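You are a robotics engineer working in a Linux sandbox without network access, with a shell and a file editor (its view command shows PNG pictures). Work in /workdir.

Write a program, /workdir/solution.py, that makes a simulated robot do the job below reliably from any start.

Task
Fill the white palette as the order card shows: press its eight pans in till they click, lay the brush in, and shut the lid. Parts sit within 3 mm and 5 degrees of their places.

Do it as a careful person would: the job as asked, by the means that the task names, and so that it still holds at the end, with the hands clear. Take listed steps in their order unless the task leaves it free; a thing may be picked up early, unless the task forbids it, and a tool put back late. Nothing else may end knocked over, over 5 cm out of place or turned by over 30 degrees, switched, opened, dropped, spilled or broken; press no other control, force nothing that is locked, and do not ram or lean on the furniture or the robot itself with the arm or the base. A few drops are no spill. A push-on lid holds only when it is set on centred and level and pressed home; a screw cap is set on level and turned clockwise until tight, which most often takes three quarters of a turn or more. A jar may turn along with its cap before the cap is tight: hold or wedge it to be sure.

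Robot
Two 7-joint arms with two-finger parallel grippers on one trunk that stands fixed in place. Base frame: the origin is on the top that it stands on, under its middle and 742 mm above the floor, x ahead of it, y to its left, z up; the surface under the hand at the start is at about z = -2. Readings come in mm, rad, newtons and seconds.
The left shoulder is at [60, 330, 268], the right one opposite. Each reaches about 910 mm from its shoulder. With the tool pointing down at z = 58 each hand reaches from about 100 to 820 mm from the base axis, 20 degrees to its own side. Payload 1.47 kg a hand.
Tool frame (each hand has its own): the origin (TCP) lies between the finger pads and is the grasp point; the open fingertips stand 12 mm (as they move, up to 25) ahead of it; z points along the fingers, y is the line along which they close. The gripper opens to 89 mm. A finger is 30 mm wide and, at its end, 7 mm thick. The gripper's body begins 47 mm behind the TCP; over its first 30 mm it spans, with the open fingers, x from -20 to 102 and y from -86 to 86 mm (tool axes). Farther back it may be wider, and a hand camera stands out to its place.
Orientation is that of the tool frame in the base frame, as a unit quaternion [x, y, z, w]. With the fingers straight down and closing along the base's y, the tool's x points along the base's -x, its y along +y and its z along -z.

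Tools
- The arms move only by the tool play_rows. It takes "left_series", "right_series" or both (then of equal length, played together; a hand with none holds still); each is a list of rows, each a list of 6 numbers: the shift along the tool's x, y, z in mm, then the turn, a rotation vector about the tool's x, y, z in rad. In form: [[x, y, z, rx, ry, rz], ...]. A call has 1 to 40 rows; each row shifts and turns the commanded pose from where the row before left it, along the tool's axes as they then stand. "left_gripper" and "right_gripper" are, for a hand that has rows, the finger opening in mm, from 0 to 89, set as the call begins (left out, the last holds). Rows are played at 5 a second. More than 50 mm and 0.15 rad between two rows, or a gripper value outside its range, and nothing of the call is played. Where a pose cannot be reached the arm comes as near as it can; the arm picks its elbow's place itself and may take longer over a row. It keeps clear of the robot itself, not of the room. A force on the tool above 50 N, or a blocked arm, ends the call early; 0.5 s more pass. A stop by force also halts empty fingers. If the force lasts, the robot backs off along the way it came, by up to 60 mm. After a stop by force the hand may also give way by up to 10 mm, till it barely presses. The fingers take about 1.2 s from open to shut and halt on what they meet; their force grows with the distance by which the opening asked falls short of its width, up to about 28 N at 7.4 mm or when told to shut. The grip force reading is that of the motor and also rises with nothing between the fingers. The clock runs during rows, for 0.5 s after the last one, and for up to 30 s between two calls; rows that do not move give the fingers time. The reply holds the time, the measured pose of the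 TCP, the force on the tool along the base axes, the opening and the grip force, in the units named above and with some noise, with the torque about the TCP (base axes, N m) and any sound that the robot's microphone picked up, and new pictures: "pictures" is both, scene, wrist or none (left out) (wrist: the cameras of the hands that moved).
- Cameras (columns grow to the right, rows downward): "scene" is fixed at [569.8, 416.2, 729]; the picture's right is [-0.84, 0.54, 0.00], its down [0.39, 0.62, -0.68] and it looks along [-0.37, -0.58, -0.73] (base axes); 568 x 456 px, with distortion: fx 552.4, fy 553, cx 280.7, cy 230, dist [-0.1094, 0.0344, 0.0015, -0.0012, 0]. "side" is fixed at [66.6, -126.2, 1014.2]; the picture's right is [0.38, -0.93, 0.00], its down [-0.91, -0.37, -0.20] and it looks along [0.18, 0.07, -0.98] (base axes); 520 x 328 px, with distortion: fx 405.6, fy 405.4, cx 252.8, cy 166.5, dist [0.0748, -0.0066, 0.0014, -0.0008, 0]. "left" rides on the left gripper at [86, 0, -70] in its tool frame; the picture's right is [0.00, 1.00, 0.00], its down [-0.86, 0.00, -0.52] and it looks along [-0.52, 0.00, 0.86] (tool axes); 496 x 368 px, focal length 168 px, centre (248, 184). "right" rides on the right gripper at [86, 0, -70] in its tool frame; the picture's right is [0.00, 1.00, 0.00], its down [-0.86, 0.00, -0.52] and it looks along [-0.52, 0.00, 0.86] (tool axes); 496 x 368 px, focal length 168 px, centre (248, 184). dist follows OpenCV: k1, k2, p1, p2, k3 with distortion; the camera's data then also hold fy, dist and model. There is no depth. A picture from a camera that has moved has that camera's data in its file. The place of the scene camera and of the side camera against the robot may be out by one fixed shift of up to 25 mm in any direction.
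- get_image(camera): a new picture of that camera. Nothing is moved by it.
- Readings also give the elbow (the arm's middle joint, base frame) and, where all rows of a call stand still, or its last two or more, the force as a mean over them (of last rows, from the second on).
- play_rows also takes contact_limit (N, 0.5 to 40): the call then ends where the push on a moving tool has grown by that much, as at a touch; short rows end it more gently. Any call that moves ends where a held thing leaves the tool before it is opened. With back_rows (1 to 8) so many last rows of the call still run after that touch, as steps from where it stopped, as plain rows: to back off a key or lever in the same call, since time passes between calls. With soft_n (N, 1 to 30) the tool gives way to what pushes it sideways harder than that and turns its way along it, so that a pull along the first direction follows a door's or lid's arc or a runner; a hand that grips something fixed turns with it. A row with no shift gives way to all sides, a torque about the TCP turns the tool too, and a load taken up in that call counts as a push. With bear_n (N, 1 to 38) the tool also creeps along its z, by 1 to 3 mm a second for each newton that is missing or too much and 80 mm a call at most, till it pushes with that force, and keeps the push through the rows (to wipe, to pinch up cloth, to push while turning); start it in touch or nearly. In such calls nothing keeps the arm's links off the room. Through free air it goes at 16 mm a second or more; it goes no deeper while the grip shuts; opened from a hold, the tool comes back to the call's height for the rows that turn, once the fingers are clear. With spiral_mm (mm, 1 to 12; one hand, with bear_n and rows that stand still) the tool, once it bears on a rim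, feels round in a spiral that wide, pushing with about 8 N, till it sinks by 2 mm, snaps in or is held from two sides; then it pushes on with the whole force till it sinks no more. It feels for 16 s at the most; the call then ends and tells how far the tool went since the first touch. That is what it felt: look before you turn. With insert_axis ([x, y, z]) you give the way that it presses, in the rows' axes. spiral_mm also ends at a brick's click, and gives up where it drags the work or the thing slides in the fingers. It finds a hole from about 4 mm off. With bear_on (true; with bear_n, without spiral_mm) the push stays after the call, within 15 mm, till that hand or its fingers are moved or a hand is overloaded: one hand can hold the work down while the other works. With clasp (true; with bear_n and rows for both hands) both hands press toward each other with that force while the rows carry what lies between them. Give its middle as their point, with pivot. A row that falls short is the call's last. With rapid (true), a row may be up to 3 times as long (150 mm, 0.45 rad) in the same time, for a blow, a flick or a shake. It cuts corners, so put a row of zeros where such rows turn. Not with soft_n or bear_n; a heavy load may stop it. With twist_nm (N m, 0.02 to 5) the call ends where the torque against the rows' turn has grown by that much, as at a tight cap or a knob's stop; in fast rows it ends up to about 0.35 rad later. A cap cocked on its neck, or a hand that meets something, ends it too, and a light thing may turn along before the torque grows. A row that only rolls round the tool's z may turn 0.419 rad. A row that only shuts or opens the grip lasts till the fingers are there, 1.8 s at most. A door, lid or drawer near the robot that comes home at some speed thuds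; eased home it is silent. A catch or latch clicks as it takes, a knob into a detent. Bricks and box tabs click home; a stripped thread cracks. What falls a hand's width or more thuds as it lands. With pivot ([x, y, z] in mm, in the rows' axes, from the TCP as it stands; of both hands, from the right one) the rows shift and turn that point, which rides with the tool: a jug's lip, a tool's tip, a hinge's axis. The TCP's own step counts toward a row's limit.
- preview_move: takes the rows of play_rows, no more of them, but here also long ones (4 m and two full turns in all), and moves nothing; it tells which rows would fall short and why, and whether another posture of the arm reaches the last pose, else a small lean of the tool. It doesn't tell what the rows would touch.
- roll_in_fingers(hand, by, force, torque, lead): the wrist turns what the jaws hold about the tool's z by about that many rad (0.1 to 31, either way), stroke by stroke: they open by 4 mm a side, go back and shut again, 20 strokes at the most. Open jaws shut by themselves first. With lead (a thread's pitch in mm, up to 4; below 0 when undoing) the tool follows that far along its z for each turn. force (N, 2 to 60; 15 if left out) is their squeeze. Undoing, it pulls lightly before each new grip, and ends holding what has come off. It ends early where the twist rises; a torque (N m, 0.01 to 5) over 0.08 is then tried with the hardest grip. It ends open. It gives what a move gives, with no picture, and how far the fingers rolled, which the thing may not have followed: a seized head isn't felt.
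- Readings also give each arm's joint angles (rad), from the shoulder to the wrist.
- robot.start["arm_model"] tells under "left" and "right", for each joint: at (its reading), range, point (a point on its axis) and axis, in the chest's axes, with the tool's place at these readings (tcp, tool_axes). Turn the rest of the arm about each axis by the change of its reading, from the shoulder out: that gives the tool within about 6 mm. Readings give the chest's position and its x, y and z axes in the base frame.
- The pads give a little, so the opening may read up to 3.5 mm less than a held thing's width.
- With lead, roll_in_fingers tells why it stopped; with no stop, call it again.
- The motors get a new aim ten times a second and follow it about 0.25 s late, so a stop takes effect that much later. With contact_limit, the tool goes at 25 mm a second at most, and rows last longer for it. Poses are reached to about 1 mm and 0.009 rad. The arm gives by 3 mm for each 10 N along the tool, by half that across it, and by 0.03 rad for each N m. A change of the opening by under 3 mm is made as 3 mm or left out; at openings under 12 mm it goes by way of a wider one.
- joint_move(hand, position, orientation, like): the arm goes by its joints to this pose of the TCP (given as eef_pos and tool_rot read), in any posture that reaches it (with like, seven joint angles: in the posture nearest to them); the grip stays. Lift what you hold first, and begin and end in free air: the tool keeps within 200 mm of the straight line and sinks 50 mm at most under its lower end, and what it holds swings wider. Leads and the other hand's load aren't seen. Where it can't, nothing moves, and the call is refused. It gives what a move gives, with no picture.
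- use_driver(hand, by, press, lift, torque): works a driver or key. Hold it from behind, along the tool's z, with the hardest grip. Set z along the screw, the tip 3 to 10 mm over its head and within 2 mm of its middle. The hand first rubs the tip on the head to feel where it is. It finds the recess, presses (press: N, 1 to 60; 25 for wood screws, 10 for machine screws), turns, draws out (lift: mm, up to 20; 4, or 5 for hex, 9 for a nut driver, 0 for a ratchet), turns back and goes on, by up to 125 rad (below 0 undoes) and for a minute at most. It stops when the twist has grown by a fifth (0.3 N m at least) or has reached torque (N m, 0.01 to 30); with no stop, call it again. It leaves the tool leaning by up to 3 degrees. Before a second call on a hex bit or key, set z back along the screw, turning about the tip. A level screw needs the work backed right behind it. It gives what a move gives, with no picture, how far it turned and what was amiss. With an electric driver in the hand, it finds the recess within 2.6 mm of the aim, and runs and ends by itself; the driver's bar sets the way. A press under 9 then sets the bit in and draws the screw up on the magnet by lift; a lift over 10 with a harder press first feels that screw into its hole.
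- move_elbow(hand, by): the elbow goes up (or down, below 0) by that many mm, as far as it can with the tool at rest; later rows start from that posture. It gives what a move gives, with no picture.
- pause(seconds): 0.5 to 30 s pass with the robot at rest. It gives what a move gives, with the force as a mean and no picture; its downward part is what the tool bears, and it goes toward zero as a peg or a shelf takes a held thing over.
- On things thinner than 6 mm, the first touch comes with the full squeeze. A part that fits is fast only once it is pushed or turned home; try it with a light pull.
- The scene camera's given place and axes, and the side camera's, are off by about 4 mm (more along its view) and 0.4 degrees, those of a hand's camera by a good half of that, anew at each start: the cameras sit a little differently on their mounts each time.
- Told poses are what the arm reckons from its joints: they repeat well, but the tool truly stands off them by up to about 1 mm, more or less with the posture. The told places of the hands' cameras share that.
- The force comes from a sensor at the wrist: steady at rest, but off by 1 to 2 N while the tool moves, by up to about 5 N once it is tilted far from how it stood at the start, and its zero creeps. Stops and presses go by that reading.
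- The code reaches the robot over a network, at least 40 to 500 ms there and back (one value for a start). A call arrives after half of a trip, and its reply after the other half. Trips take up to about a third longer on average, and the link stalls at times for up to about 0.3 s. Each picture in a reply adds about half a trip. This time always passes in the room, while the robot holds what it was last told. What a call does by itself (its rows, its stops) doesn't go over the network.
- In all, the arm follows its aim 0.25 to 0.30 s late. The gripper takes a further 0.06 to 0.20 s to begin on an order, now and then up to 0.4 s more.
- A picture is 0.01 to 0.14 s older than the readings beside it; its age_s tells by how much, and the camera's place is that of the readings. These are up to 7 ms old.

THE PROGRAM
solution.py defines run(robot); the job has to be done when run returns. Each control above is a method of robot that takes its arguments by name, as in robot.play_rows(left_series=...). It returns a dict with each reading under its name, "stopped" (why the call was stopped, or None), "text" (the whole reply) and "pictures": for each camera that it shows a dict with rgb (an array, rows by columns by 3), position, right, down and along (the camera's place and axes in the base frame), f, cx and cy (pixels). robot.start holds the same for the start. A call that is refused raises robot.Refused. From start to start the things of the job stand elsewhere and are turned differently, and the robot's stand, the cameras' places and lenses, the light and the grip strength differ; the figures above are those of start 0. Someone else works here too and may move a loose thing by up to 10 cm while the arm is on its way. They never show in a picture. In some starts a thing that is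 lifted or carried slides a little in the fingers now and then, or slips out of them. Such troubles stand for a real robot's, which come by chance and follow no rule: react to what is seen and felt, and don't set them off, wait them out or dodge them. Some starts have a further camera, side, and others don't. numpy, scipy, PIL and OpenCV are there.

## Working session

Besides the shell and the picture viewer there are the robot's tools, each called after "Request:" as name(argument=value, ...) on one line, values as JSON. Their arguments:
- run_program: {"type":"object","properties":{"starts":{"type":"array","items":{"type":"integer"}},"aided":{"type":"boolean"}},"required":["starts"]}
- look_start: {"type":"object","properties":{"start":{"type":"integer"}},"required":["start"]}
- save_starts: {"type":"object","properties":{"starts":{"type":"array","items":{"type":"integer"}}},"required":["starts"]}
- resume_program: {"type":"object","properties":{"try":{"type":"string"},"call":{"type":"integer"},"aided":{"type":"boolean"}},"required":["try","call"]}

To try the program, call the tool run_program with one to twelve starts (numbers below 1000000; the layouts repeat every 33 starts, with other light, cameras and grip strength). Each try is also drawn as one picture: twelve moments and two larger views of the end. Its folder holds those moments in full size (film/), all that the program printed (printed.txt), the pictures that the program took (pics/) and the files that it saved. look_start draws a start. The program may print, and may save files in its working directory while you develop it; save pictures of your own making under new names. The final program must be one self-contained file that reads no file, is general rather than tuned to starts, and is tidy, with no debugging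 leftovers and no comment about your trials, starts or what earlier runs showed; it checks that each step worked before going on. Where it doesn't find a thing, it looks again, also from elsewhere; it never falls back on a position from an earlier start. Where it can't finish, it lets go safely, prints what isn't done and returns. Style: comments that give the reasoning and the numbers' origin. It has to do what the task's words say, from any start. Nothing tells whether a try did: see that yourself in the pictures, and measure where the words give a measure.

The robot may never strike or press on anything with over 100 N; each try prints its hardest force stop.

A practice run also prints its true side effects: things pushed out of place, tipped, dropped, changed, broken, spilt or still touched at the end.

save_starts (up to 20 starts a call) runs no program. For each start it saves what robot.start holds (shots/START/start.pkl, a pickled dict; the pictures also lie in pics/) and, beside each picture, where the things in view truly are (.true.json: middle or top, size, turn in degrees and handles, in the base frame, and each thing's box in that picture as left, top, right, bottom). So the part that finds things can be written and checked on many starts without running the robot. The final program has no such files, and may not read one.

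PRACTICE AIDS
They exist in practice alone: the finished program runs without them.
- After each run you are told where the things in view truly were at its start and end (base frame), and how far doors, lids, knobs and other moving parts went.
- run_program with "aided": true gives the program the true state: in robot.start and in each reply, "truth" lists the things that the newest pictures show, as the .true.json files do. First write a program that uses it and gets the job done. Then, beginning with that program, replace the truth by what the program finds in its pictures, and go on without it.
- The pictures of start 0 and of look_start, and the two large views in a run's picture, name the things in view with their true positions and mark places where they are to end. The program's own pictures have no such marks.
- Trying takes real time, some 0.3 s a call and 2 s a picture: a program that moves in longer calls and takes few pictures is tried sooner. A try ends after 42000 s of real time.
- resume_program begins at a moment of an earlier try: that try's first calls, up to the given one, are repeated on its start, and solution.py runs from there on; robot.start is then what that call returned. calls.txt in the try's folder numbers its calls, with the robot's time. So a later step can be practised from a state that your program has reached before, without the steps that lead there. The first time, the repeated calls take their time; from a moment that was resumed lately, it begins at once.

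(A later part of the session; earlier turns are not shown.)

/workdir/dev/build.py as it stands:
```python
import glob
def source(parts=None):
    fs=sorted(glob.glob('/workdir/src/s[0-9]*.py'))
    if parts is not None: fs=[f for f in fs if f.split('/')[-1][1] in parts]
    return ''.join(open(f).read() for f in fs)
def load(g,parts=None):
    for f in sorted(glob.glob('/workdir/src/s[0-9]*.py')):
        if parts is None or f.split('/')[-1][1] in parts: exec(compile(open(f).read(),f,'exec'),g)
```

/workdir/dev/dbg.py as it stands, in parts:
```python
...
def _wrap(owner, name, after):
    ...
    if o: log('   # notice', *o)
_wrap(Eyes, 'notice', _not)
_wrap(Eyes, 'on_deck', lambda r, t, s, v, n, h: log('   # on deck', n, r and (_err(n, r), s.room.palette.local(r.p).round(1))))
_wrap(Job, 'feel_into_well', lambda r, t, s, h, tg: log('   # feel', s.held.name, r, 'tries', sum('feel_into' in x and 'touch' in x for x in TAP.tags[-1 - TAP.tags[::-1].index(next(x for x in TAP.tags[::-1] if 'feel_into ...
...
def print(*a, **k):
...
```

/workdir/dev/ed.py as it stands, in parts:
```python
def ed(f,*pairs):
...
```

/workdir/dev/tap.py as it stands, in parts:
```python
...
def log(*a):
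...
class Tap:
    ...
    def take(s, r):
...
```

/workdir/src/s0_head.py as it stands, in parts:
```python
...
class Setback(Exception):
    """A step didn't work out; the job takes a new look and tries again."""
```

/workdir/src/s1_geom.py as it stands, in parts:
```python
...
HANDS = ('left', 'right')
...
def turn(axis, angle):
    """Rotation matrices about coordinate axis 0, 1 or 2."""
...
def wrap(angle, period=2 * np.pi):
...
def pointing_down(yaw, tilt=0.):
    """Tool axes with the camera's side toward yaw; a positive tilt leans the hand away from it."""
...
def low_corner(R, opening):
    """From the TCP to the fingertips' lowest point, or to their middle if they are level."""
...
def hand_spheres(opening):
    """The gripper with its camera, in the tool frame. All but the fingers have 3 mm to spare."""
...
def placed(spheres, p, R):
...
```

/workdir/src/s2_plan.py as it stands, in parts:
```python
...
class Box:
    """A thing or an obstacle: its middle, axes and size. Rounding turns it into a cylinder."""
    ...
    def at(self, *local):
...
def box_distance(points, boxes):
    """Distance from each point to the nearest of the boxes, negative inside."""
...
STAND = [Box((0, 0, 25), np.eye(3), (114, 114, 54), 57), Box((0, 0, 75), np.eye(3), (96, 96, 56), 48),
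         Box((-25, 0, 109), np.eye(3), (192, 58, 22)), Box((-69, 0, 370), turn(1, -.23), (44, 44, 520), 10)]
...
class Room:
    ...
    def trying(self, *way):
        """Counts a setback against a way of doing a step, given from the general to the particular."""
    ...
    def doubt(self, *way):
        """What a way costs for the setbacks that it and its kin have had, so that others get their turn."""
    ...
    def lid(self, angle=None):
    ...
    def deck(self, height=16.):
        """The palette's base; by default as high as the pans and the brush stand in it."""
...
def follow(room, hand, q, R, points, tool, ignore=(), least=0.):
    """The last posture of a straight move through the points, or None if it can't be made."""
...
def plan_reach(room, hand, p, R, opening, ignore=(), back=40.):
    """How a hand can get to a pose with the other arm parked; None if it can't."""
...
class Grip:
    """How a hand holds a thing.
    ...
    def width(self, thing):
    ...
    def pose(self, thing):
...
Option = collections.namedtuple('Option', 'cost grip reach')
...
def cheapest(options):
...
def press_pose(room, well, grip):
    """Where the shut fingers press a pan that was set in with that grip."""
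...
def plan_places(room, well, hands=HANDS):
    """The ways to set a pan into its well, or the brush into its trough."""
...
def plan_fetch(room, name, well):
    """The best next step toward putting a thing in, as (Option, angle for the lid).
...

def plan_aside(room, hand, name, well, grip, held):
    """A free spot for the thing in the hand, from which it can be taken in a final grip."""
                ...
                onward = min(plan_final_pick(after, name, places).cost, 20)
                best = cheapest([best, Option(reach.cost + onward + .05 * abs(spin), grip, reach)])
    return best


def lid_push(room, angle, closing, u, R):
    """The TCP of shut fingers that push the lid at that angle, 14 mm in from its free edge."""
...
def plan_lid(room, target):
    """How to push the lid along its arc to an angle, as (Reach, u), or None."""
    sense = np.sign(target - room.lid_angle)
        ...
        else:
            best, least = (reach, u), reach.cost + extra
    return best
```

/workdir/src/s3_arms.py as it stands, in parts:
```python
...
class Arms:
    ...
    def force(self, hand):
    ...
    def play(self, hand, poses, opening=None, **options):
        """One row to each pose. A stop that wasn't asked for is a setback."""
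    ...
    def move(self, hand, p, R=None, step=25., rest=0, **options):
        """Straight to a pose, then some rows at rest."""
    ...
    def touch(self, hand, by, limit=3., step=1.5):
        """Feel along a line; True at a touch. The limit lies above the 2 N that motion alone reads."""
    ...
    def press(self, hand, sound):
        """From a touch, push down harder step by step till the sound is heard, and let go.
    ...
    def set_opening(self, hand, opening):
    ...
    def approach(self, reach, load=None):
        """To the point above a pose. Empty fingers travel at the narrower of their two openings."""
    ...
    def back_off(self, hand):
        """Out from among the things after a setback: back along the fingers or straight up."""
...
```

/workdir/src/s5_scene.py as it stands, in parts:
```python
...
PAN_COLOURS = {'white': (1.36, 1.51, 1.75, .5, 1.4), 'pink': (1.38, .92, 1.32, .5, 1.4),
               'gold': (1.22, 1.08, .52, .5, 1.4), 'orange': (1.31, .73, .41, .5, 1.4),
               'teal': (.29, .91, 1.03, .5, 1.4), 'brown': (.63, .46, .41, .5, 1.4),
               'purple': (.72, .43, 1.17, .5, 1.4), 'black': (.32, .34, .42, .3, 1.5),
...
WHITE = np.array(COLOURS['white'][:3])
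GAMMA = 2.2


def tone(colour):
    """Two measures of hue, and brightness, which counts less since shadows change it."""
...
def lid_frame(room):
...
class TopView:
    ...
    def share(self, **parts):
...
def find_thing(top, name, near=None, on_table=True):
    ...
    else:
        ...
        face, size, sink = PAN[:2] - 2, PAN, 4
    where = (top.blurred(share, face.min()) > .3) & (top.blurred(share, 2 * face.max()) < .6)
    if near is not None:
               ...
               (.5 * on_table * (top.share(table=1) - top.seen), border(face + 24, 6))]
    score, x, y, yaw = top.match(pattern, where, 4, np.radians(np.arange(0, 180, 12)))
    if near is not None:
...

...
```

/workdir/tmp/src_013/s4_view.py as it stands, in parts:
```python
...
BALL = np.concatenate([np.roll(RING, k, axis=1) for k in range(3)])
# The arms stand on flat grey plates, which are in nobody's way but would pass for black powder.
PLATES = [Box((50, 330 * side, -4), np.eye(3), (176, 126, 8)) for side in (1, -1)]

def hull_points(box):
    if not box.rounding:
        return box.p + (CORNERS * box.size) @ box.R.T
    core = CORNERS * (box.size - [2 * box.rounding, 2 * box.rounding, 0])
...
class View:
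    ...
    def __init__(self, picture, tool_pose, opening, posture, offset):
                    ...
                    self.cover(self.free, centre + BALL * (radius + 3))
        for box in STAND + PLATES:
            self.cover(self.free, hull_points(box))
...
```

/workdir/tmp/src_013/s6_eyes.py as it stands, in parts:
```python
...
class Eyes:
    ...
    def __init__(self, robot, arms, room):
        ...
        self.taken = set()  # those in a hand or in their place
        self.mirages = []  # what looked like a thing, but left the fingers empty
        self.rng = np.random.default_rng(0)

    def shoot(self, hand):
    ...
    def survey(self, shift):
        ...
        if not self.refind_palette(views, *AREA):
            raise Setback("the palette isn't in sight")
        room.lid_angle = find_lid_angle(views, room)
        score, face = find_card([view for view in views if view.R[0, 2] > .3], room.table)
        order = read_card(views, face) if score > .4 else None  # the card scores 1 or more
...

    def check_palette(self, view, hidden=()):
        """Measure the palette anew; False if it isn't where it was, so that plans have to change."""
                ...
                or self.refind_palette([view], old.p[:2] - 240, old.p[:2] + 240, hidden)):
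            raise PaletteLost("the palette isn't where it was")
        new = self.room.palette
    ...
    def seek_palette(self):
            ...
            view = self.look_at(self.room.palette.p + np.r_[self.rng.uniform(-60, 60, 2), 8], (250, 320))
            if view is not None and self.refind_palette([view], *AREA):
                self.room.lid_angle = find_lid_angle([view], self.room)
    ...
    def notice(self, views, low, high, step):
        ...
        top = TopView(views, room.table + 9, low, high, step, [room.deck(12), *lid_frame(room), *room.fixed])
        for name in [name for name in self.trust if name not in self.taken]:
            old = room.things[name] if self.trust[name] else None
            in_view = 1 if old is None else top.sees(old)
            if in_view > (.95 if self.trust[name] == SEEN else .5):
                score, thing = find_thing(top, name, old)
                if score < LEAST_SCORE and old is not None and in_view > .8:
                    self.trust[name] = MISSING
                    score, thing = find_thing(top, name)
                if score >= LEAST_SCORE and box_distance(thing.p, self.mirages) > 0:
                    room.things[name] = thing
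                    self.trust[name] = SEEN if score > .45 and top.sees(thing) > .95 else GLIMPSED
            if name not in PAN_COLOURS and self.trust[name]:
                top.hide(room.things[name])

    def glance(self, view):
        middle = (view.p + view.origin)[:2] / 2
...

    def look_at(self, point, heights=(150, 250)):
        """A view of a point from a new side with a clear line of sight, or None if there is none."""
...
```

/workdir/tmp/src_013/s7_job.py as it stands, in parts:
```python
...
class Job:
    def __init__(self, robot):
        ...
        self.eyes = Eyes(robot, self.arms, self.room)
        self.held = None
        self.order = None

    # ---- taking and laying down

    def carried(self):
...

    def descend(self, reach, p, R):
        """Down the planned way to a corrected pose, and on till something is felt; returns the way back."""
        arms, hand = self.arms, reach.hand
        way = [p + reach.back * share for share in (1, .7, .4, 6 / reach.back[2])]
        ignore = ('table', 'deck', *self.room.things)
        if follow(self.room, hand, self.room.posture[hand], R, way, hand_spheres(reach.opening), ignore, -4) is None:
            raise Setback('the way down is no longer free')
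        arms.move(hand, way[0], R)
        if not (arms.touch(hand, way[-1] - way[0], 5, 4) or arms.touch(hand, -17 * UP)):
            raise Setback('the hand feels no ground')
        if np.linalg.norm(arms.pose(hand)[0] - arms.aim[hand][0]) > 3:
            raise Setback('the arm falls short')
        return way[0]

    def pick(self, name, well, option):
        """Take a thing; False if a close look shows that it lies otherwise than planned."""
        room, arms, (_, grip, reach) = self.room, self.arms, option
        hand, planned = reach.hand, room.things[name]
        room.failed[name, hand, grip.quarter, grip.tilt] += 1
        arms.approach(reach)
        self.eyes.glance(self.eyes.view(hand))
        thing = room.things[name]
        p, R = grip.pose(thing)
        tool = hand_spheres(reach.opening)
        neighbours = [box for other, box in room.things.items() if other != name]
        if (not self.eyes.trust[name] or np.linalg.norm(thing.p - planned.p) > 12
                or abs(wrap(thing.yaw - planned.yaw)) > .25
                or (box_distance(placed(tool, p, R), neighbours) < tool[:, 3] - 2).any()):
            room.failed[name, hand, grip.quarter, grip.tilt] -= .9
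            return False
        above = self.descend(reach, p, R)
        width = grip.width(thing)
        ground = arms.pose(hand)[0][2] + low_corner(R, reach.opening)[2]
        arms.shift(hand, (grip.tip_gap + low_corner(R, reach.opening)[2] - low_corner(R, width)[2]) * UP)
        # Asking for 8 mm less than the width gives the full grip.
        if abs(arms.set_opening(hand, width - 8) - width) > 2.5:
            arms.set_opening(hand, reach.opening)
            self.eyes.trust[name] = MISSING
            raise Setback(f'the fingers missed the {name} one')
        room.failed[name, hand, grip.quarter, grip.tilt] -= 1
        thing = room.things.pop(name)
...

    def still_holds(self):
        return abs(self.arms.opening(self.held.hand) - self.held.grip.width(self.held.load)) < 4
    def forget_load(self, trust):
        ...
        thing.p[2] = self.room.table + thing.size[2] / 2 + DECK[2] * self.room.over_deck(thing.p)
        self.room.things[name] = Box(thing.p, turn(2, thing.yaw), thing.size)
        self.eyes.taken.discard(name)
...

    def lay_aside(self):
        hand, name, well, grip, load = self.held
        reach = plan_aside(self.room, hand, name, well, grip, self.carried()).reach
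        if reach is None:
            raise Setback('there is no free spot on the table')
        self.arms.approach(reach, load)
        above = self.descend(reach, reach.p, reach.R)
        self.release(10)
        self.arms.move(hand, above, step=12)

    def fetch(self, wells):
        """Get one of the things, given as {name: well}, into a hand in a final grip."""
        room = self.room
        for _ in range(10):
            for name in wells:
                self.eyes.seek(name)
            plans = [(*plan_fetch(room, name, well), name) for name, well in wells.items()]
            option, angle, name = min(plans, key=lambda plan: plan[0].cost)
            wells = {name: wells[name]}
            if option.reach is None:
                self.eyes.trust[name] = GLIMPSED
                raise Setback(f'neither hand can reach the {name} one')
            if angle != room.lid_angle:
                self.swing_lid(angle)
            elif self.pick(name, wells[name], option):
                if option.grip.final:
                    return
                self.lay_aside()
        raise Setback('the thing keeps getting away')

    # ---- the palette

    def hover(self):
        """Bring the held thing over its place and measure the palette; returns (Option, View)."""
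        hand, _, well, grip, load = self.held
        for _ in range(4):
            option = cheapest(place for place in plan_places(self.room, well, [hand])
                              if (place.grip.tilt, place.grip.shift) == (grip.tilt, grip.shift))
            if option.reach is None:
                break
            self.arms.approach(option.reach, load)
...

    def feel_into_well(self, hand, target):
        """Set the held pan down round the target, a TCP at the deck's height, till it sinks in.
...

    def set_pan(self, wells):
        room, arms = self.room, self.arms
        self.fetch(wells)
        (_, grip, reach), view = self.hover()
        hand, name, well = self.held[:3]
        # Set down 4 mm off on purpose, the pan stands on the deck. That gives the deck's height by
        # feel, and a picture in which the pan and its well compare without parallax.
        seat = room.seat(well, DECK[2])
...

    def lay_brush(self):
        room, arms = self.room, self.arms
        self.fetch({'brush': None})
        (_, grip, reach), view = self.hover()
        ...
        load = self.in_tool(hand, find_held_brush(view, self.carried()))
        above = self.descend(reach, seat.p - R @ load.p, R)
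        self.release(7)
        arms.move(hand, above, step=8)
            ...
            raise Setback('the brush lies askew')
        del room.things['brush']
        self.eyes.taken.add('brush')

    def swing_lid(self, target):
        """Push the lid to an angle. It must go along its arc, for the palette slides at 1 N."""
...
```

View /workdir/tmp/a.png

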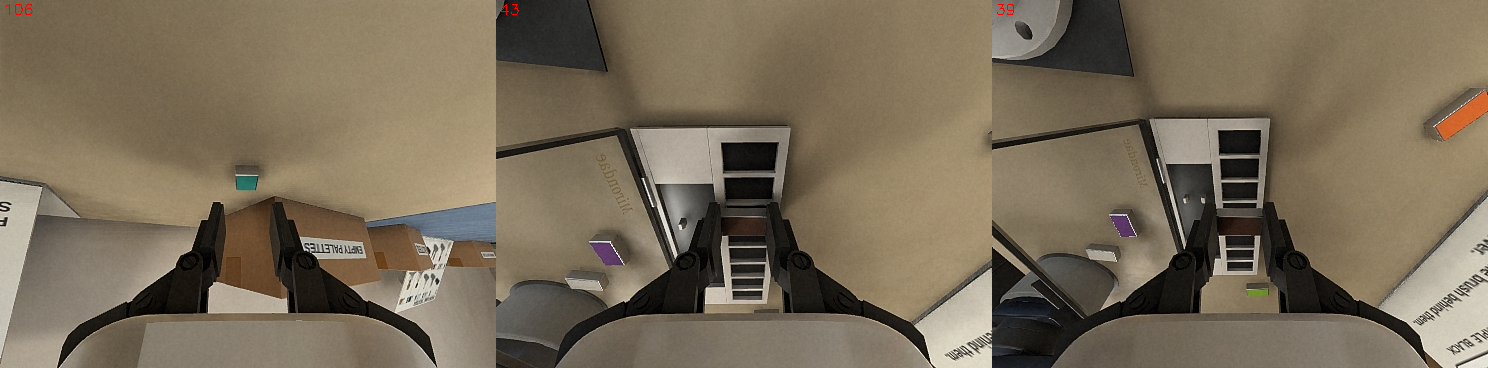

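```bash
cd /workdir && cat > tmp/e.py <<'E'
exec(open('/workdir/dev/ed.py').read())
ed('s4_view.py',("# The arms stand on flat","\n\ndef hull_points"),'',"for box in STAND + PLATES:","for box in STAND:")
ed('s5_scene.py',"GAMMA = 2.2\n","""GAMMA = 2.2
# The arms stand on thin grey plates, which are in nobody's way but have the colour of black powder.
PLATES = [Box((50, 330 * side, 0), np.eye(3), (186, 136, 60)) for side in (1, -1)]
""",
("    where = (top.blurred(share, face.min())","    score, x, y, yaw = top.match(pattern"),'''    # On a plate of its own colour, only its rim sets a thing off.
    plate = np.float32(box_distance(top.points, PLATES * (name in ('black', 'stand'))) < 0)
    where = (top.blurred(share, face.min()) > .3) & (top.blurred(share * (1 - plate), 2 * face.max()) < .6)
    if near is not None:
        where &= np.linalg.norm(top.points[..., :2] - near.p[:2], axis=2) < 25
    pattern = [(share, patch(face - 2)), (-share * (.5 + 1.5 * plate), border(face + 3)),
               (-.5 * share * (1 - plate), border(face + 7)),
               (.5 * on_table * (top.share(table=1) - top.seen) * (1 - plate), border(face + 24, 6))]
''')
ed('s6_eyes.py',
"    def check_palette(self, view, hidden=()):",'''    def check_palette(self, view, hidden=()):''',
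"            raise PaletteLost(\"the palette isn't where it was\")","            self.palette_lost = True\n            raise Setback(\"the palette isn't where it was\")",
"        self.rng = np.random.default_rng(0)\n","        self.palette_lost = False\n        self.rng = np.random.default_rng(0)\n",
("            if view is not None and self.refind_palette([view], *AREA):","        raise Setback(\"the palette isn't in sight\")\n\n    def notice"),'''            if view is not None and (self.refit_palette([view], self.room.palette, lid_frame(self.room))
                                     or self.refind_palette([view], *AREA)):
                self.room.lid_angle, self.palette_lost = find_lid_angle([view], self.room), False
                return
''',
("            in_view = 1 if old is None","            if name not in PAN_COLOURS"),'''            in_view = 1 if old is None else top.sees(old)
            if in_view > .5:
                score, thing = find_thing(top, name, old)
                if old is not None and score < LEAST_SCORE * in_view ** 3:
                    self.trust[name] = MISSING
                    score, thing = find_thing(top, name)
                trust = SEEN if score > .45 and top.sees(thing) > .95 else GLIMPSED
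                # A glimpse is no reason to doubt a good look, unless it shows the thing elsewhere.
                if score >= LEAST_SCORE and (trust >= self.trust[name] or np.linalg.norm(thing.p - old.p) > 12):
                    room.things[name], self.trust[name] = thing, trust
''',
"        for name in [name for name in self.trust if name not in self.taken]:","""        for mirage in self.mirages:
            top.hide(mirage)
        for name in [name for name in self.trust if name not in self.taken]:""",
"what looked like a thing, but left the fingers empty","what looked like a thing, but left the fingers empty twice",
"heights=(150, 250)","heights=(170, 250)",
)
ed('s7_job.py',
("    def descend(self","    def still_holds"),'''    def descend(self, reach, p, R):
        """Down the planned way to a corrected pose, and on till something is felt; returns the way back."""
        arms, hand = self.arms, reach.hand
        way = [p + reach.back * share for share in (1, .7, .4, 6 / reach.back[2])]
        ignore = ('table', 'deck', *self.room.things)
        if follow(self.room, hand, self.room.posture[hand], R, way, hand_spheres(reach.opening), ignore, -4) is None:
            raise Setback('the way down is no longer free')
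        arms.move(hand, way[0], R)
        if not (arms.touch(hand, way[-1] - way[0], 5, 4) or arms.touch(hand, -17 * UP)):
            raise Setback('the hand feels no ground')
        return way[0]

    def lies_as_planned(self, name, option):
        """Take a close look at a thing before gripping it."""
        room, (_, grip, reach) = self.room, option
        planned = room.things[name]
        self.eyes.glance(self.eyes.view(reach.hand))
        thing, tool = room.things[name], hand_spheres(reach.opening)
        neighbours = [box for other, box in room.things.items() if other != name]
        return (self.eyes.trust[name] and np.linalg.norm(thing.p - planned.p) < 12
                and abs(wrap(thing.yaw - planned.yaw)) < .25
                and (box_distance(placed(tool, *grip.pose(thing)), neighbours) > tool[:, 3] - 2).all())

    def pick(self, name, well, option):
        """Take a thing: the fingertips feel for the ground beside it, rise a little and close."""
        room, arms, (_, grip, reach) = self.room, self.arms, option
        hand, thing = reach.hand, room.things[name]
        (p, R), width = grip.pose(thing), grip.width(thing)
        above = self.descend(reach, p, R)
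        ground = arms.pose(hand)[0][2] + low_corner(R, reach.opening)[2]
        if ground > thing.p[2] - thing.size[2] / 2 + 3.5:  # vision tells heights to about 2 mm
            raise Setback(f'the hand is stopped on its way to the {name} one')
        arms.shift(hand, (grip.tip_gap + low_corner(R, reach.opening)[2] - low_corner(R, width)[2]) * UP)
        # Asking for 8 mm less than the width gives the full grip.
        if abs(arms.set_opening(hand, width - 8) - width) > 2.5:
            arms.set_opening(hand, reach.opening)
            self.eyes.missed(name)
            raise Setback(f'the fingers missed the {name} one')
        load = self.in_tool(hand, Box([*thing.p[:2], ground + thing.size[2] / 2], thing.R, thing.size))
        load.p[1] = 0  # the fingers centre what they grip
        self.held = Held(hand, name, well, grip, load)
        self.eyes.take(name)
        arms.play(hand, [(point, R) for point in np.linspace(arms.aim[hand][0] + 5 * UP, above, 4)])

''',
("    def lay_aside","    def feel_into_well"),'''    def lay_aside(self):
        hand, name, well, grip, load = self.held
        reach = plan_aside(self.room, hand, name, well, grip, self.carried()).reach
        if reach is None:
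            raise Setback('there is no free spot on the table')
        with self.room.trying('spot', spot_name(reach.p)):
            self.arms.approach(reach, load)
            above = self.descend(reach, reach.p, reach.R)
        self.release(10)
        self.arms.move(hand, above, step=12)

    def fetch(self, name, well):
        """Get a thing into a hand in a grip in which it can go into its well."""
        room = self.room
        for _ in range(10):
            self.eyes.seek(name)
            option, angle = plan_fetch(room, name, well)
            if option.reach is None:
                self.eyes.missed(name)
                raise Setback(f'neither hand can reach the {name} one')
            if angle != room.lid_angle:
                self.swing_lid(angle)
                continue
            with room.trying(name, option.reach.hand, option.grip.tilt, option.grip.quarter):
                self.arms.approach(option.reach)
                if not self.lies_as_planned(name, option):
                    continue
                self.pick(name, well, option)
            if option.grip.final:
                return
            self.lay_aside()
        raise Setback(f'the {name} one keeps getting away')

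    # ---- the palette

    def placing(self, option):
        return self.room.trying(self.held.well, self.held.hand, option.grip.tilt, option.grip.quarter)

    def load_outline(self):
        thing = self.carried()
        return Box(thing.p, thing.R, thing.size + 5)

    def hover(self):
        """Bring the held thing over its place and measure the palette; returns (Option, View)."""
        hand, _, well, grip, load = self.held
        for _ in range(4):
            option = cheapest(place for place in plan_places(self.room, well, [hand])
                              if (place.grip.tilt, place.grip.shift) == (grip.tilt, grip.shift))
            if option.reach is None:
                break
            with self.placing(option):
                self.arms.approach(option.reach, load)
            if not self.still_holds():
                raise Setback('the load is gone')
            view = self.eyes.view(hand)
            if self.eyes.check_palette(view, [self.load_outline()]):
                return option, view
        raise Setback("the place can't be reached in this grip")

''',
("    def set_pan(self","    def lay_brush"),'''    def insert(self, option, view):
        """Lower the held pan into its well; returns the way back and how high its top stands on the deck."""
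        room, arms, (_, grip, reach) = self.room, self.arms, option
        hand, name, well = self.held[:3]
        pan = find_held_pan(view, self.carried())
        if np.linalg.norm(pan.p - self.carried().p) > 4.5:  # the fingers would land on the next pan
            raise Setback(f'the {name} pan has slid in the fingers')
        self.held = self.held._replace(load=self.in_tool(hand, pan))
        # Set down 4 mm off on purpose, the pan stands on the deck. That gives the deck's height by
        # feel, and a picture in which the pan and its well compare without parallax.
        seat = room.seat(well, DECK[2])
        R = grip.pose(seat)[1]
        above = self.descend(reach, seat.at(0, 4, 0) - R @ self.held.load.p, R)
        view, stands = self.eyes.view(hand), arms.pose(hand)[0]
        if not self.eyes.check_palette(view, [self.load_outline()]):
            raise Setback('the palette has moved')
        seat, pan = room.seat(well, DECK[2]), self.carried()
        pan.p[2] = seat.p[2]
        if not self.feel_into_well(hand, stands + seat.p - find_held_pan(view, pan).p):
            raise Setback(f"the {name} pan doesn't go into its well")
        self.release(7)
        return above

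    def press_pan(self, hand, well, grip):
        """Press a pan that lies in its well till it clicks; returns how high its top came to stand.

        It would slide in the grip at 20 N, which is less than its catch may need, so the shut
        fingers press it from above: in the middle, and failing that toward either end.
        """
        room, arms = self.room, self.arms
        top, R = press_pose(room, well, grip)[0] + 6 * UP, arms.aim[hand][1]
        arms.move(hand, np.r_[arms.aim[hand][0][:2], top[2]])
        arms.set_opening(hand, 0)
        lowest = np.inf
        for v in (0, 7, -7, 0):
            arms.move(hand, top + v * room.palette.R[:, 1])
            arms.touch(hand, -12 * UP)
            lowest = arms.press(hand, 'snap') + low_corner(R, 0)[2]
            if 'snap' in arms.heard:
                break
            arms.shift(hand, 3 * UP)
        return lowest - room.table

    def set_pan(self, name, well):
        room, arms = self.room, self.arms
        self.fetch(name, well)
        option, view = self.hover()
        hand, arms.heard = option.reach.hand, ''
        with self.placing(option):
            above = self.insert(option, view)
            # A pan on its catch sticks so fast that it would lift the palette: it is never pulled out.
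            self.eyes.take(name)
            room.filled.add(well)
            height = self.press_pan(hand, well, option.grip)
        if 'snap' in arms.heard:
            self.clicked.add(well)
        elif height > DECK[2] + PAN[2] - 1.8:  # it stands on the well's rim, not 2.6 mm lower on the catch
            room.filled.discard(well)
            self.eyes.put(name, room.seat(well, DECK[2]), SEEN)
            raise Setback(f'the {name} pan has missed its well')
        arms.move(hand, above, step=15)

    def press_again(self, well):
        """Press a pan that was left on its catch, with whichever hand does that best."""
        room, arms, options = self.room, self.arms, []
        for hand, quarter, tilt in itertools.product(HANDS, range(4), (0, .25, -.25)):
            # Along the pan the shut fingers are narrower than it, so its neighbours take none of the force.
            grip = Grip(quarter, tilt, 0, True)
            reach = plan_reach(room, hand, *press_pose(room, well, grip), 0, ('deck',)) if tilt or quarter % 2 else None
            if reach is not None:
                options.append(Option(reach.cost + 2 * abs(tilt) + room.doubt(well, hand, tilt, quarter), grip, reach))
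        _, grip, reach = cheapest(options)
        if reach is None:
            raise Setback(f'neither hand can reach the {self.order[well]} pan')
        with room.trying(well, reach.hand, grip.tilt, grip.quarter):
            arms.approach(reach)
            if not self.eyes.check_palette(self.eyes.view(reach.hand)):
                raise Setback('the palette has moved')
            arms.heard = ''
            self.press_pan(reach.hand, well, grip)
            if 'snap' not in arms.heard:
                raise Setback(f"the {self.order[well]} pan doesn't click")
        self.clicked.add(well)
        arms.shift(reach.hand, reach.back, step=15)

''',
"self.fetch({'brush': None})","self.fetch('brush', None)",
"        (_, grip, reach), view = self.hover()\n        hand, seat = self.held.hand, room.seat(None)\n        R = grip.pose(seat)[1]\n",
"        option, view = self.hover()\n        hand, seat = self.held.hand, room.seat(None)\n        R = option.grip.pose(seat)[1]\n",
"        above = self.descend(reach, seat.p - R @ load.p, R)\n","        with self.placing(option):\n            above = self.descend(option.reach, seat.p - R @ load.p, R)\n",
"        del room.things['brush']\n        self.eyes.taken.add('brush')\n","        self.eyes.take('brush')\n",
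("        self.room.things[name] = Box(thing.p, turn(2, thing.yaw)","        self.held = None"),"        self.eyes.put(name, Box(thing.p, turn(2, thing.yaw), thing.size), trust)\n",
"; returns the way back and how high its top stands on the deck."," and let go of it; returns the way back.",
("    def swing_lid",None),'''    def push_lid(self, reach, u, target):
        """From the point above a planned start, push the lid along its arc, for the palette slides at 1 N."""
        room, arms, hand, R = self.room, self.arms, reach.hand, reach.R
        closing = target < room.lid_angle
        arms.move(hand, reach.p + reach.back)
        if arms.touch(hand, -reach.back, 4, 4):
            raise Setback('the fingers are stopped on their way to the lid')
        angles = np.linspace(room.lid_angle, target, int(abs(target - room.lid_angle) / .06) + 2)
        arc = [lid_push(room, angle, closing, u, R) for angle in angles]
        points = [*np.linspace(arms.aim[hand][0], arc[0], 4)[1:-1], *arc]
        self.eyes.palette_lost = True  # till the lid has been seen at its new angle
        if arms.play(hand, [(point, R) for point in points], contact_limit=9)['stopped']:
            arms.aim[hand] = arms.pose(hand)
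        away = arms.aim[hand][0] + (6 if closing else -6) * room.lid(target).R[:, 2] * [1, 1, closing]
        arms.play(hand, [(away - rise * R[:, 2], R) for rise in (0, 10, 22, 35)])
        room.lid_angle = target

    def swing_lid(self, target):
        room, eyes = self.room, self.eyes
        for _ in range(4):
            plan = plan_lid(room, target)
            if plan is None:
                raise Setback("neither hand can reach the lid")
            reach, u, quarter = plan
            with room.trying('lid', reach.hand, u, quarter):
                self.arms.approach(reach)
                view, planned = eyes.view(reach.hand), room.lid()
                eyes.check_palette(view)
                room.lid_angle = find_lid_angle([view], room, .25)
                if np.linalg.norm(room.lid().at(u, -45, 0) - planned.at(u, -45, 0)) < 7:
                    self.push_lid(reach, u, target)
                    break
        else:
            raise Setback('the lid keeps moving')
        view = eyes.view(reach.hand)
        eyes.check_palette(view)
        if abs(find_lid_angle([view], room) - target) > .2:
            raise Setback("the lid didn't follow")
        eyes.palette_lost = False

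    def shut_lid(self):
        room, arms = self.room, self.arms
        if room.lid_angle > 1.2 and plan_lid(room, .1) is None:
            self.swing_lid(1.)
        if room.lid_angle > .2:
            arms.heard = ''
            self.swing_lid(.1)
        options = []
        for hand, quarter, tilt, u in itertools.product(HANDS, range(4), (0, .3, -.3), (0, 35, -35)):
            # The catch is at the middle of the front bar.
            R, way = pointing_down(room.palette.yaw + quarter * np.pi / 2, tilt), ('catch', hand, u, quarter)
            p = room.palette.at(u, HINGE[1] - LID_LENGTH + 7, HINGE[2] + LID_THICKNESS + 3) - low_corner(R, 0)
            reach = plan_reach(room, hand, p, R, 0, ('deck', 'lid'))
            if reach is not None:
                options.append(Option(reach.cost + 2 * abs(tilt) + abs(u) / 40 + room.doubt(*way), way, reach))
        _, way, reach = cheapest(options)
        if reach is None:
            raise Setback("neither hand can reach the lid's catch")
        with room.trying(*way):
            arms.approach(reach)
            above = self.descend(reach, reach.p, reach.R)
            arms.press(reach.hand, 'click')
            arms.move(reach.hand, above, step=15)
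            if 'click' not in arms.heard:
                self.eyes.palette_lost = True
                raise Setback("the lid didn't click")

    # ---- the whole

    def recover(self):
        """Back to empty hands that are clear of everything, and to a palette whose place is known."""
        if self.held is not None and not self.still_holds():
            self.forget_load(MISSING)
        for hand in HANDS:
            self.arms.back_off(hand)
        if self.held is not None:
            self.lay_aside()
        if self.eyes.palette_lost:
            self.eyes.seek_palette()
        self.upset = False

    def attempt(self, step, *arguments, tries=7):
        """Repeat a step till it works; False if it never does."""
        for _ in range(tries):
            try:
                if self.upset:
                    self.recover()
                step(*arguments)
                return True
            except Setback as setback:
                self.upset = True
                print(f'Setback: {setback}')
        return False

    def survey(self):
        # A repeated round looks from other places.
        shift = self.eyes.rng.uniform(-50, 50, 3) * bool(self.eyes.offset)
        self.order = self.eyes.survey(shift)

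    def effort(self, well):
        name = self.order[well]
        return plan_fetch(self.room, name, well)[0].cost if self.eyes.trust[name] else np.inf

    def work(self):
        """Do the steps in their order; returns what isn't done."""
        if not self.attempt(self.survey):
            return ['the pans', 'the brush', 'the lid']
        left = list(range(len(self.order)))
        while left and self.held is None and not self.eyes.palette_lost:
            # The row grows from one pan outward, so that each new pan has an empty well beside it.
            well = min([well for well in left if {well - 1, well + 1} & self.room.filled] or left, key=self.effort)
            left.remove(well)
            for _ in range(7):
                if well not in self.room.filled:
                    self.attempt(self.set_pan, self.order[well], well, tries=1)
            if well in self.room.filled - self.clicked:
                self.attempt(self.press_again, well, tries=3)
        missing = [f'the {name} pan' for well, name in enumerate(self.order) if well not in self.clicked]
        if missing or not self.attempt(self.lay_brush):
            return missing + ['the brush', 'the lid']
        return [] if self.attempt(self.shut_lid) else ['the lid']

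    def withdraw(self):
        """Leave the hands empty and clear. What couldn't be laid aside is set down where it is."""
        arms = self.arms
        if self.held is not None:
            with contextlib.suppress(Setback):
                arms.touch(self.held.hand, (self.room.table - self.carried().p[2]) * UP, 4, 4)
                self.release(10)
        for step, hand in itertools.product((arms.back_off, arms.park), HANDS):
            with contextlib.suppress(Setback):
                step(hand)


def run(robot):
    job = Job(robot)
    undone = job.work()
    job.withdraw()
    print('Not done: ' + ', '.join(undone) if undone else 'The palette is filled and shut.')
''',
"        self.order = None\n","        self.order = None\n        self.clicked = set()  # the wells whose pan was heard to click\n        self.upset = False  # a setback has still to be recovered from\n",
)
ed('s2_plan.py',"best, least = (reach, u), reach.cost + extra","best, least = (reach, u, quarter), reach.cost + extra","as (Reach, u), or None","as (Reach, u, quarter), or None",
"def plan_aside(",'''def spot_name(point):
    return tuple(point[:2] // 60)


def plan_aside(''',
"Option(reach.cost + onward + .05 * abs(spin), grip, reach)","Option(reach.cost + onward + .05 * abs(spin) + 2 * room.doubt('spot', spot_name(reach.p)), grip, reach)")
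ed('s6_eyes.py',"    def glance(self, view):",'''    def take(self, name):
        del self.room.things[name]
        self.taken.add(name)

    def put(self, name, thing, trust):
        self.room.things[name], self.trust[name] = thing, trust
        self.taken.discard(name)

    def missed(self, name):
        """A thing couldn't be had where it seemed to lie; the third time, that was something else."""
        thing, self.trust[name] = self.room.things[name], MISSING
        self.misses.append(thing)
        if sum(np.linalg.norm(thing.p - miss.p) < 15 for miss in self.misses) > 2:
            self.mirages.append(thing)

    def glance(self, view):''',
"        self.mirages = []  # what looked like a thing, but left the fingers empty twice\n","        self.misses, self.mirages = [], []\n")
ed('/workdir/dev/dbg.py',"_wrap(Eyes, 'notice', _not)","_wrap(Eyes, 'notice', _not)\n_wrap(Job, 'press_pan', lambda r, t, s, *a: log('   # pressed to %.1f' % r, s.arms.heard))")
E
python tmp/e.py; dev/mk.sh; wait; cat tmp/feas.txt
```

```text
2005 solution.py
0 pur:r2.1t-0.45* bla:l2.1t-0.45* pin:r2.6t-0.62* | shut 0.2,0,0.0 15s
1 pin:r2.7t-0.45* bru:r1.5* | shut 0.2,0,0.0 6s
2 pin:r1.1t-0.25 lid100(0.2,0) bla:r2.0t-0.25* whi:l3.7t-0.62* lid126(0.0,0) bru:r2.7t0.25 | shut 0.2,0,0.0 15s
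3 bro:l2.2t-0.45* | shut 0.2,0,0.0 5s
```

```bash
cd /workdir && nproc && cat > dev/feas.sh <<'E'
#!/bin/bash
cd /workdir; seq 0 32 | OMP_NUM_THREADS=1 OPENBLAS_NUM_THREADS=1 xargs -P $(nproc) -n 3 python dev/feas.py | sort -n | sed 's/ | shut 0.[0-3],0,-\?0.0//; s/ [0-9]*s$//'
E
chmod +x dev/feas.sh; dev/feas.sh
```

```text
2
0 pur:r2.1t-0.45* bla:l2.1t-0.45* pin:r2.6t-0.62*
1 pin:r2.7t-0.45* bru:r1.5*
2 pin:r1.1t-0.25 lid100(0.2,0) bla:r2.0t-0.25* whi:l3.7t-0.62* lid126(0.0,0) bru:r2.7t0.25
3 bro:l2.2t-0.45*
4 ora:r2.6t0.25 tea:l1.4t-0.25
5 lid100(0.2,0) ora:r2.1t-0.45* whi:r2.5 bla:l3.1t0.80* bru:r3.4t-0.45* lid126(0.0,0)
6 gol:r1.7t-0.25* lid100(0.2,0) bla:l2.1t-0.45* lid126(0.0,0)
7 gol:l2.2t0.45* lid100(0.2,0) pur:l1.3t-0.25 bla:r2.6 lid126(0.0,0)
8 lid100(0.2,0) pur:r1.5t-0.25 lid126(0.0,0)
9 bru:r3.8t0.80*
10 lid100(0.2,0) bro:l2.2t-0.45* lid126(0.0,0)
11 tea:r2.1t-0.25 lid100(0.2,0) whi:l1.7* lid126(0.0,0) bru:r1.3t0.25
12 whi:l1.7t0.25* lid100(0.2,0) ora:l2.3t-0.45* lid126(0.0,0)
13 lid100(0.2,0) bro:r1.7t-0.25* bla:r1.7t-0.25* lid126(0.0,0)
14 lid100(0.2,0) pin:l1.2 bro:r2.5t-0.45* lid126(0.0,0)
15 | shut 0.2,-92,0.0
16 whi:r2.3t-0.45* | shut 1.4,45,0.0
17 pur:l1.7t-0.25 lid100(0.2,0) lid46(0.0,0) tea:l3.3t0.45* lid126(0.3,0)
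18 pur:r2.3t-0.45* pin:l2.6t-0.45* whi:NONE
19
20 pin:l1.7t-0.25* lid100(0.2,0) whi:r4.5t-0.45* bla:l5.0t-0.62* lid126(0.0,0)
21 lid100(0.2,45) ora:r2.3t-0.25* lid126(0.0,0) | shut 0.2,45,0.0
22 pin:l2.1t0.45* lid100(0.2,0) tea:r1.8t0.25* lid126(0.0,0) bro:l3.1t-0.45* lid46(0.2,0) bla:r2.4* lid126(0.3,0)
23 bru:l1.5*
24 lid100(0.2,0) pin:l2.2t-0.45* lid126(0.0,0)
25 pin:l2.1t-0.45* pur:l2.2t-0.45*
26 lid100(0.2,0) lid126(0.0,0)
27 ora:l1.7t-0.25* bla:l1.2t-0.25
28 lid60(0.2,0) pur:l2.2* lid100(0.0,0) bla:l1.7t-0.25* lid126(0.0,0)
29 lid100(0.2,0) ora:l1.7t-0.25* lid126(0.0,0)
30 gol:r2.0t-0.25* bla:r2.8t-0.45*
31 lid100(0.2,0) bro:r2.3t0.25* lid126(0.0,0)
32 ora:r4.3t-0.62* tea:l2.2t-0.45* bro:r2.1t0.45*
```

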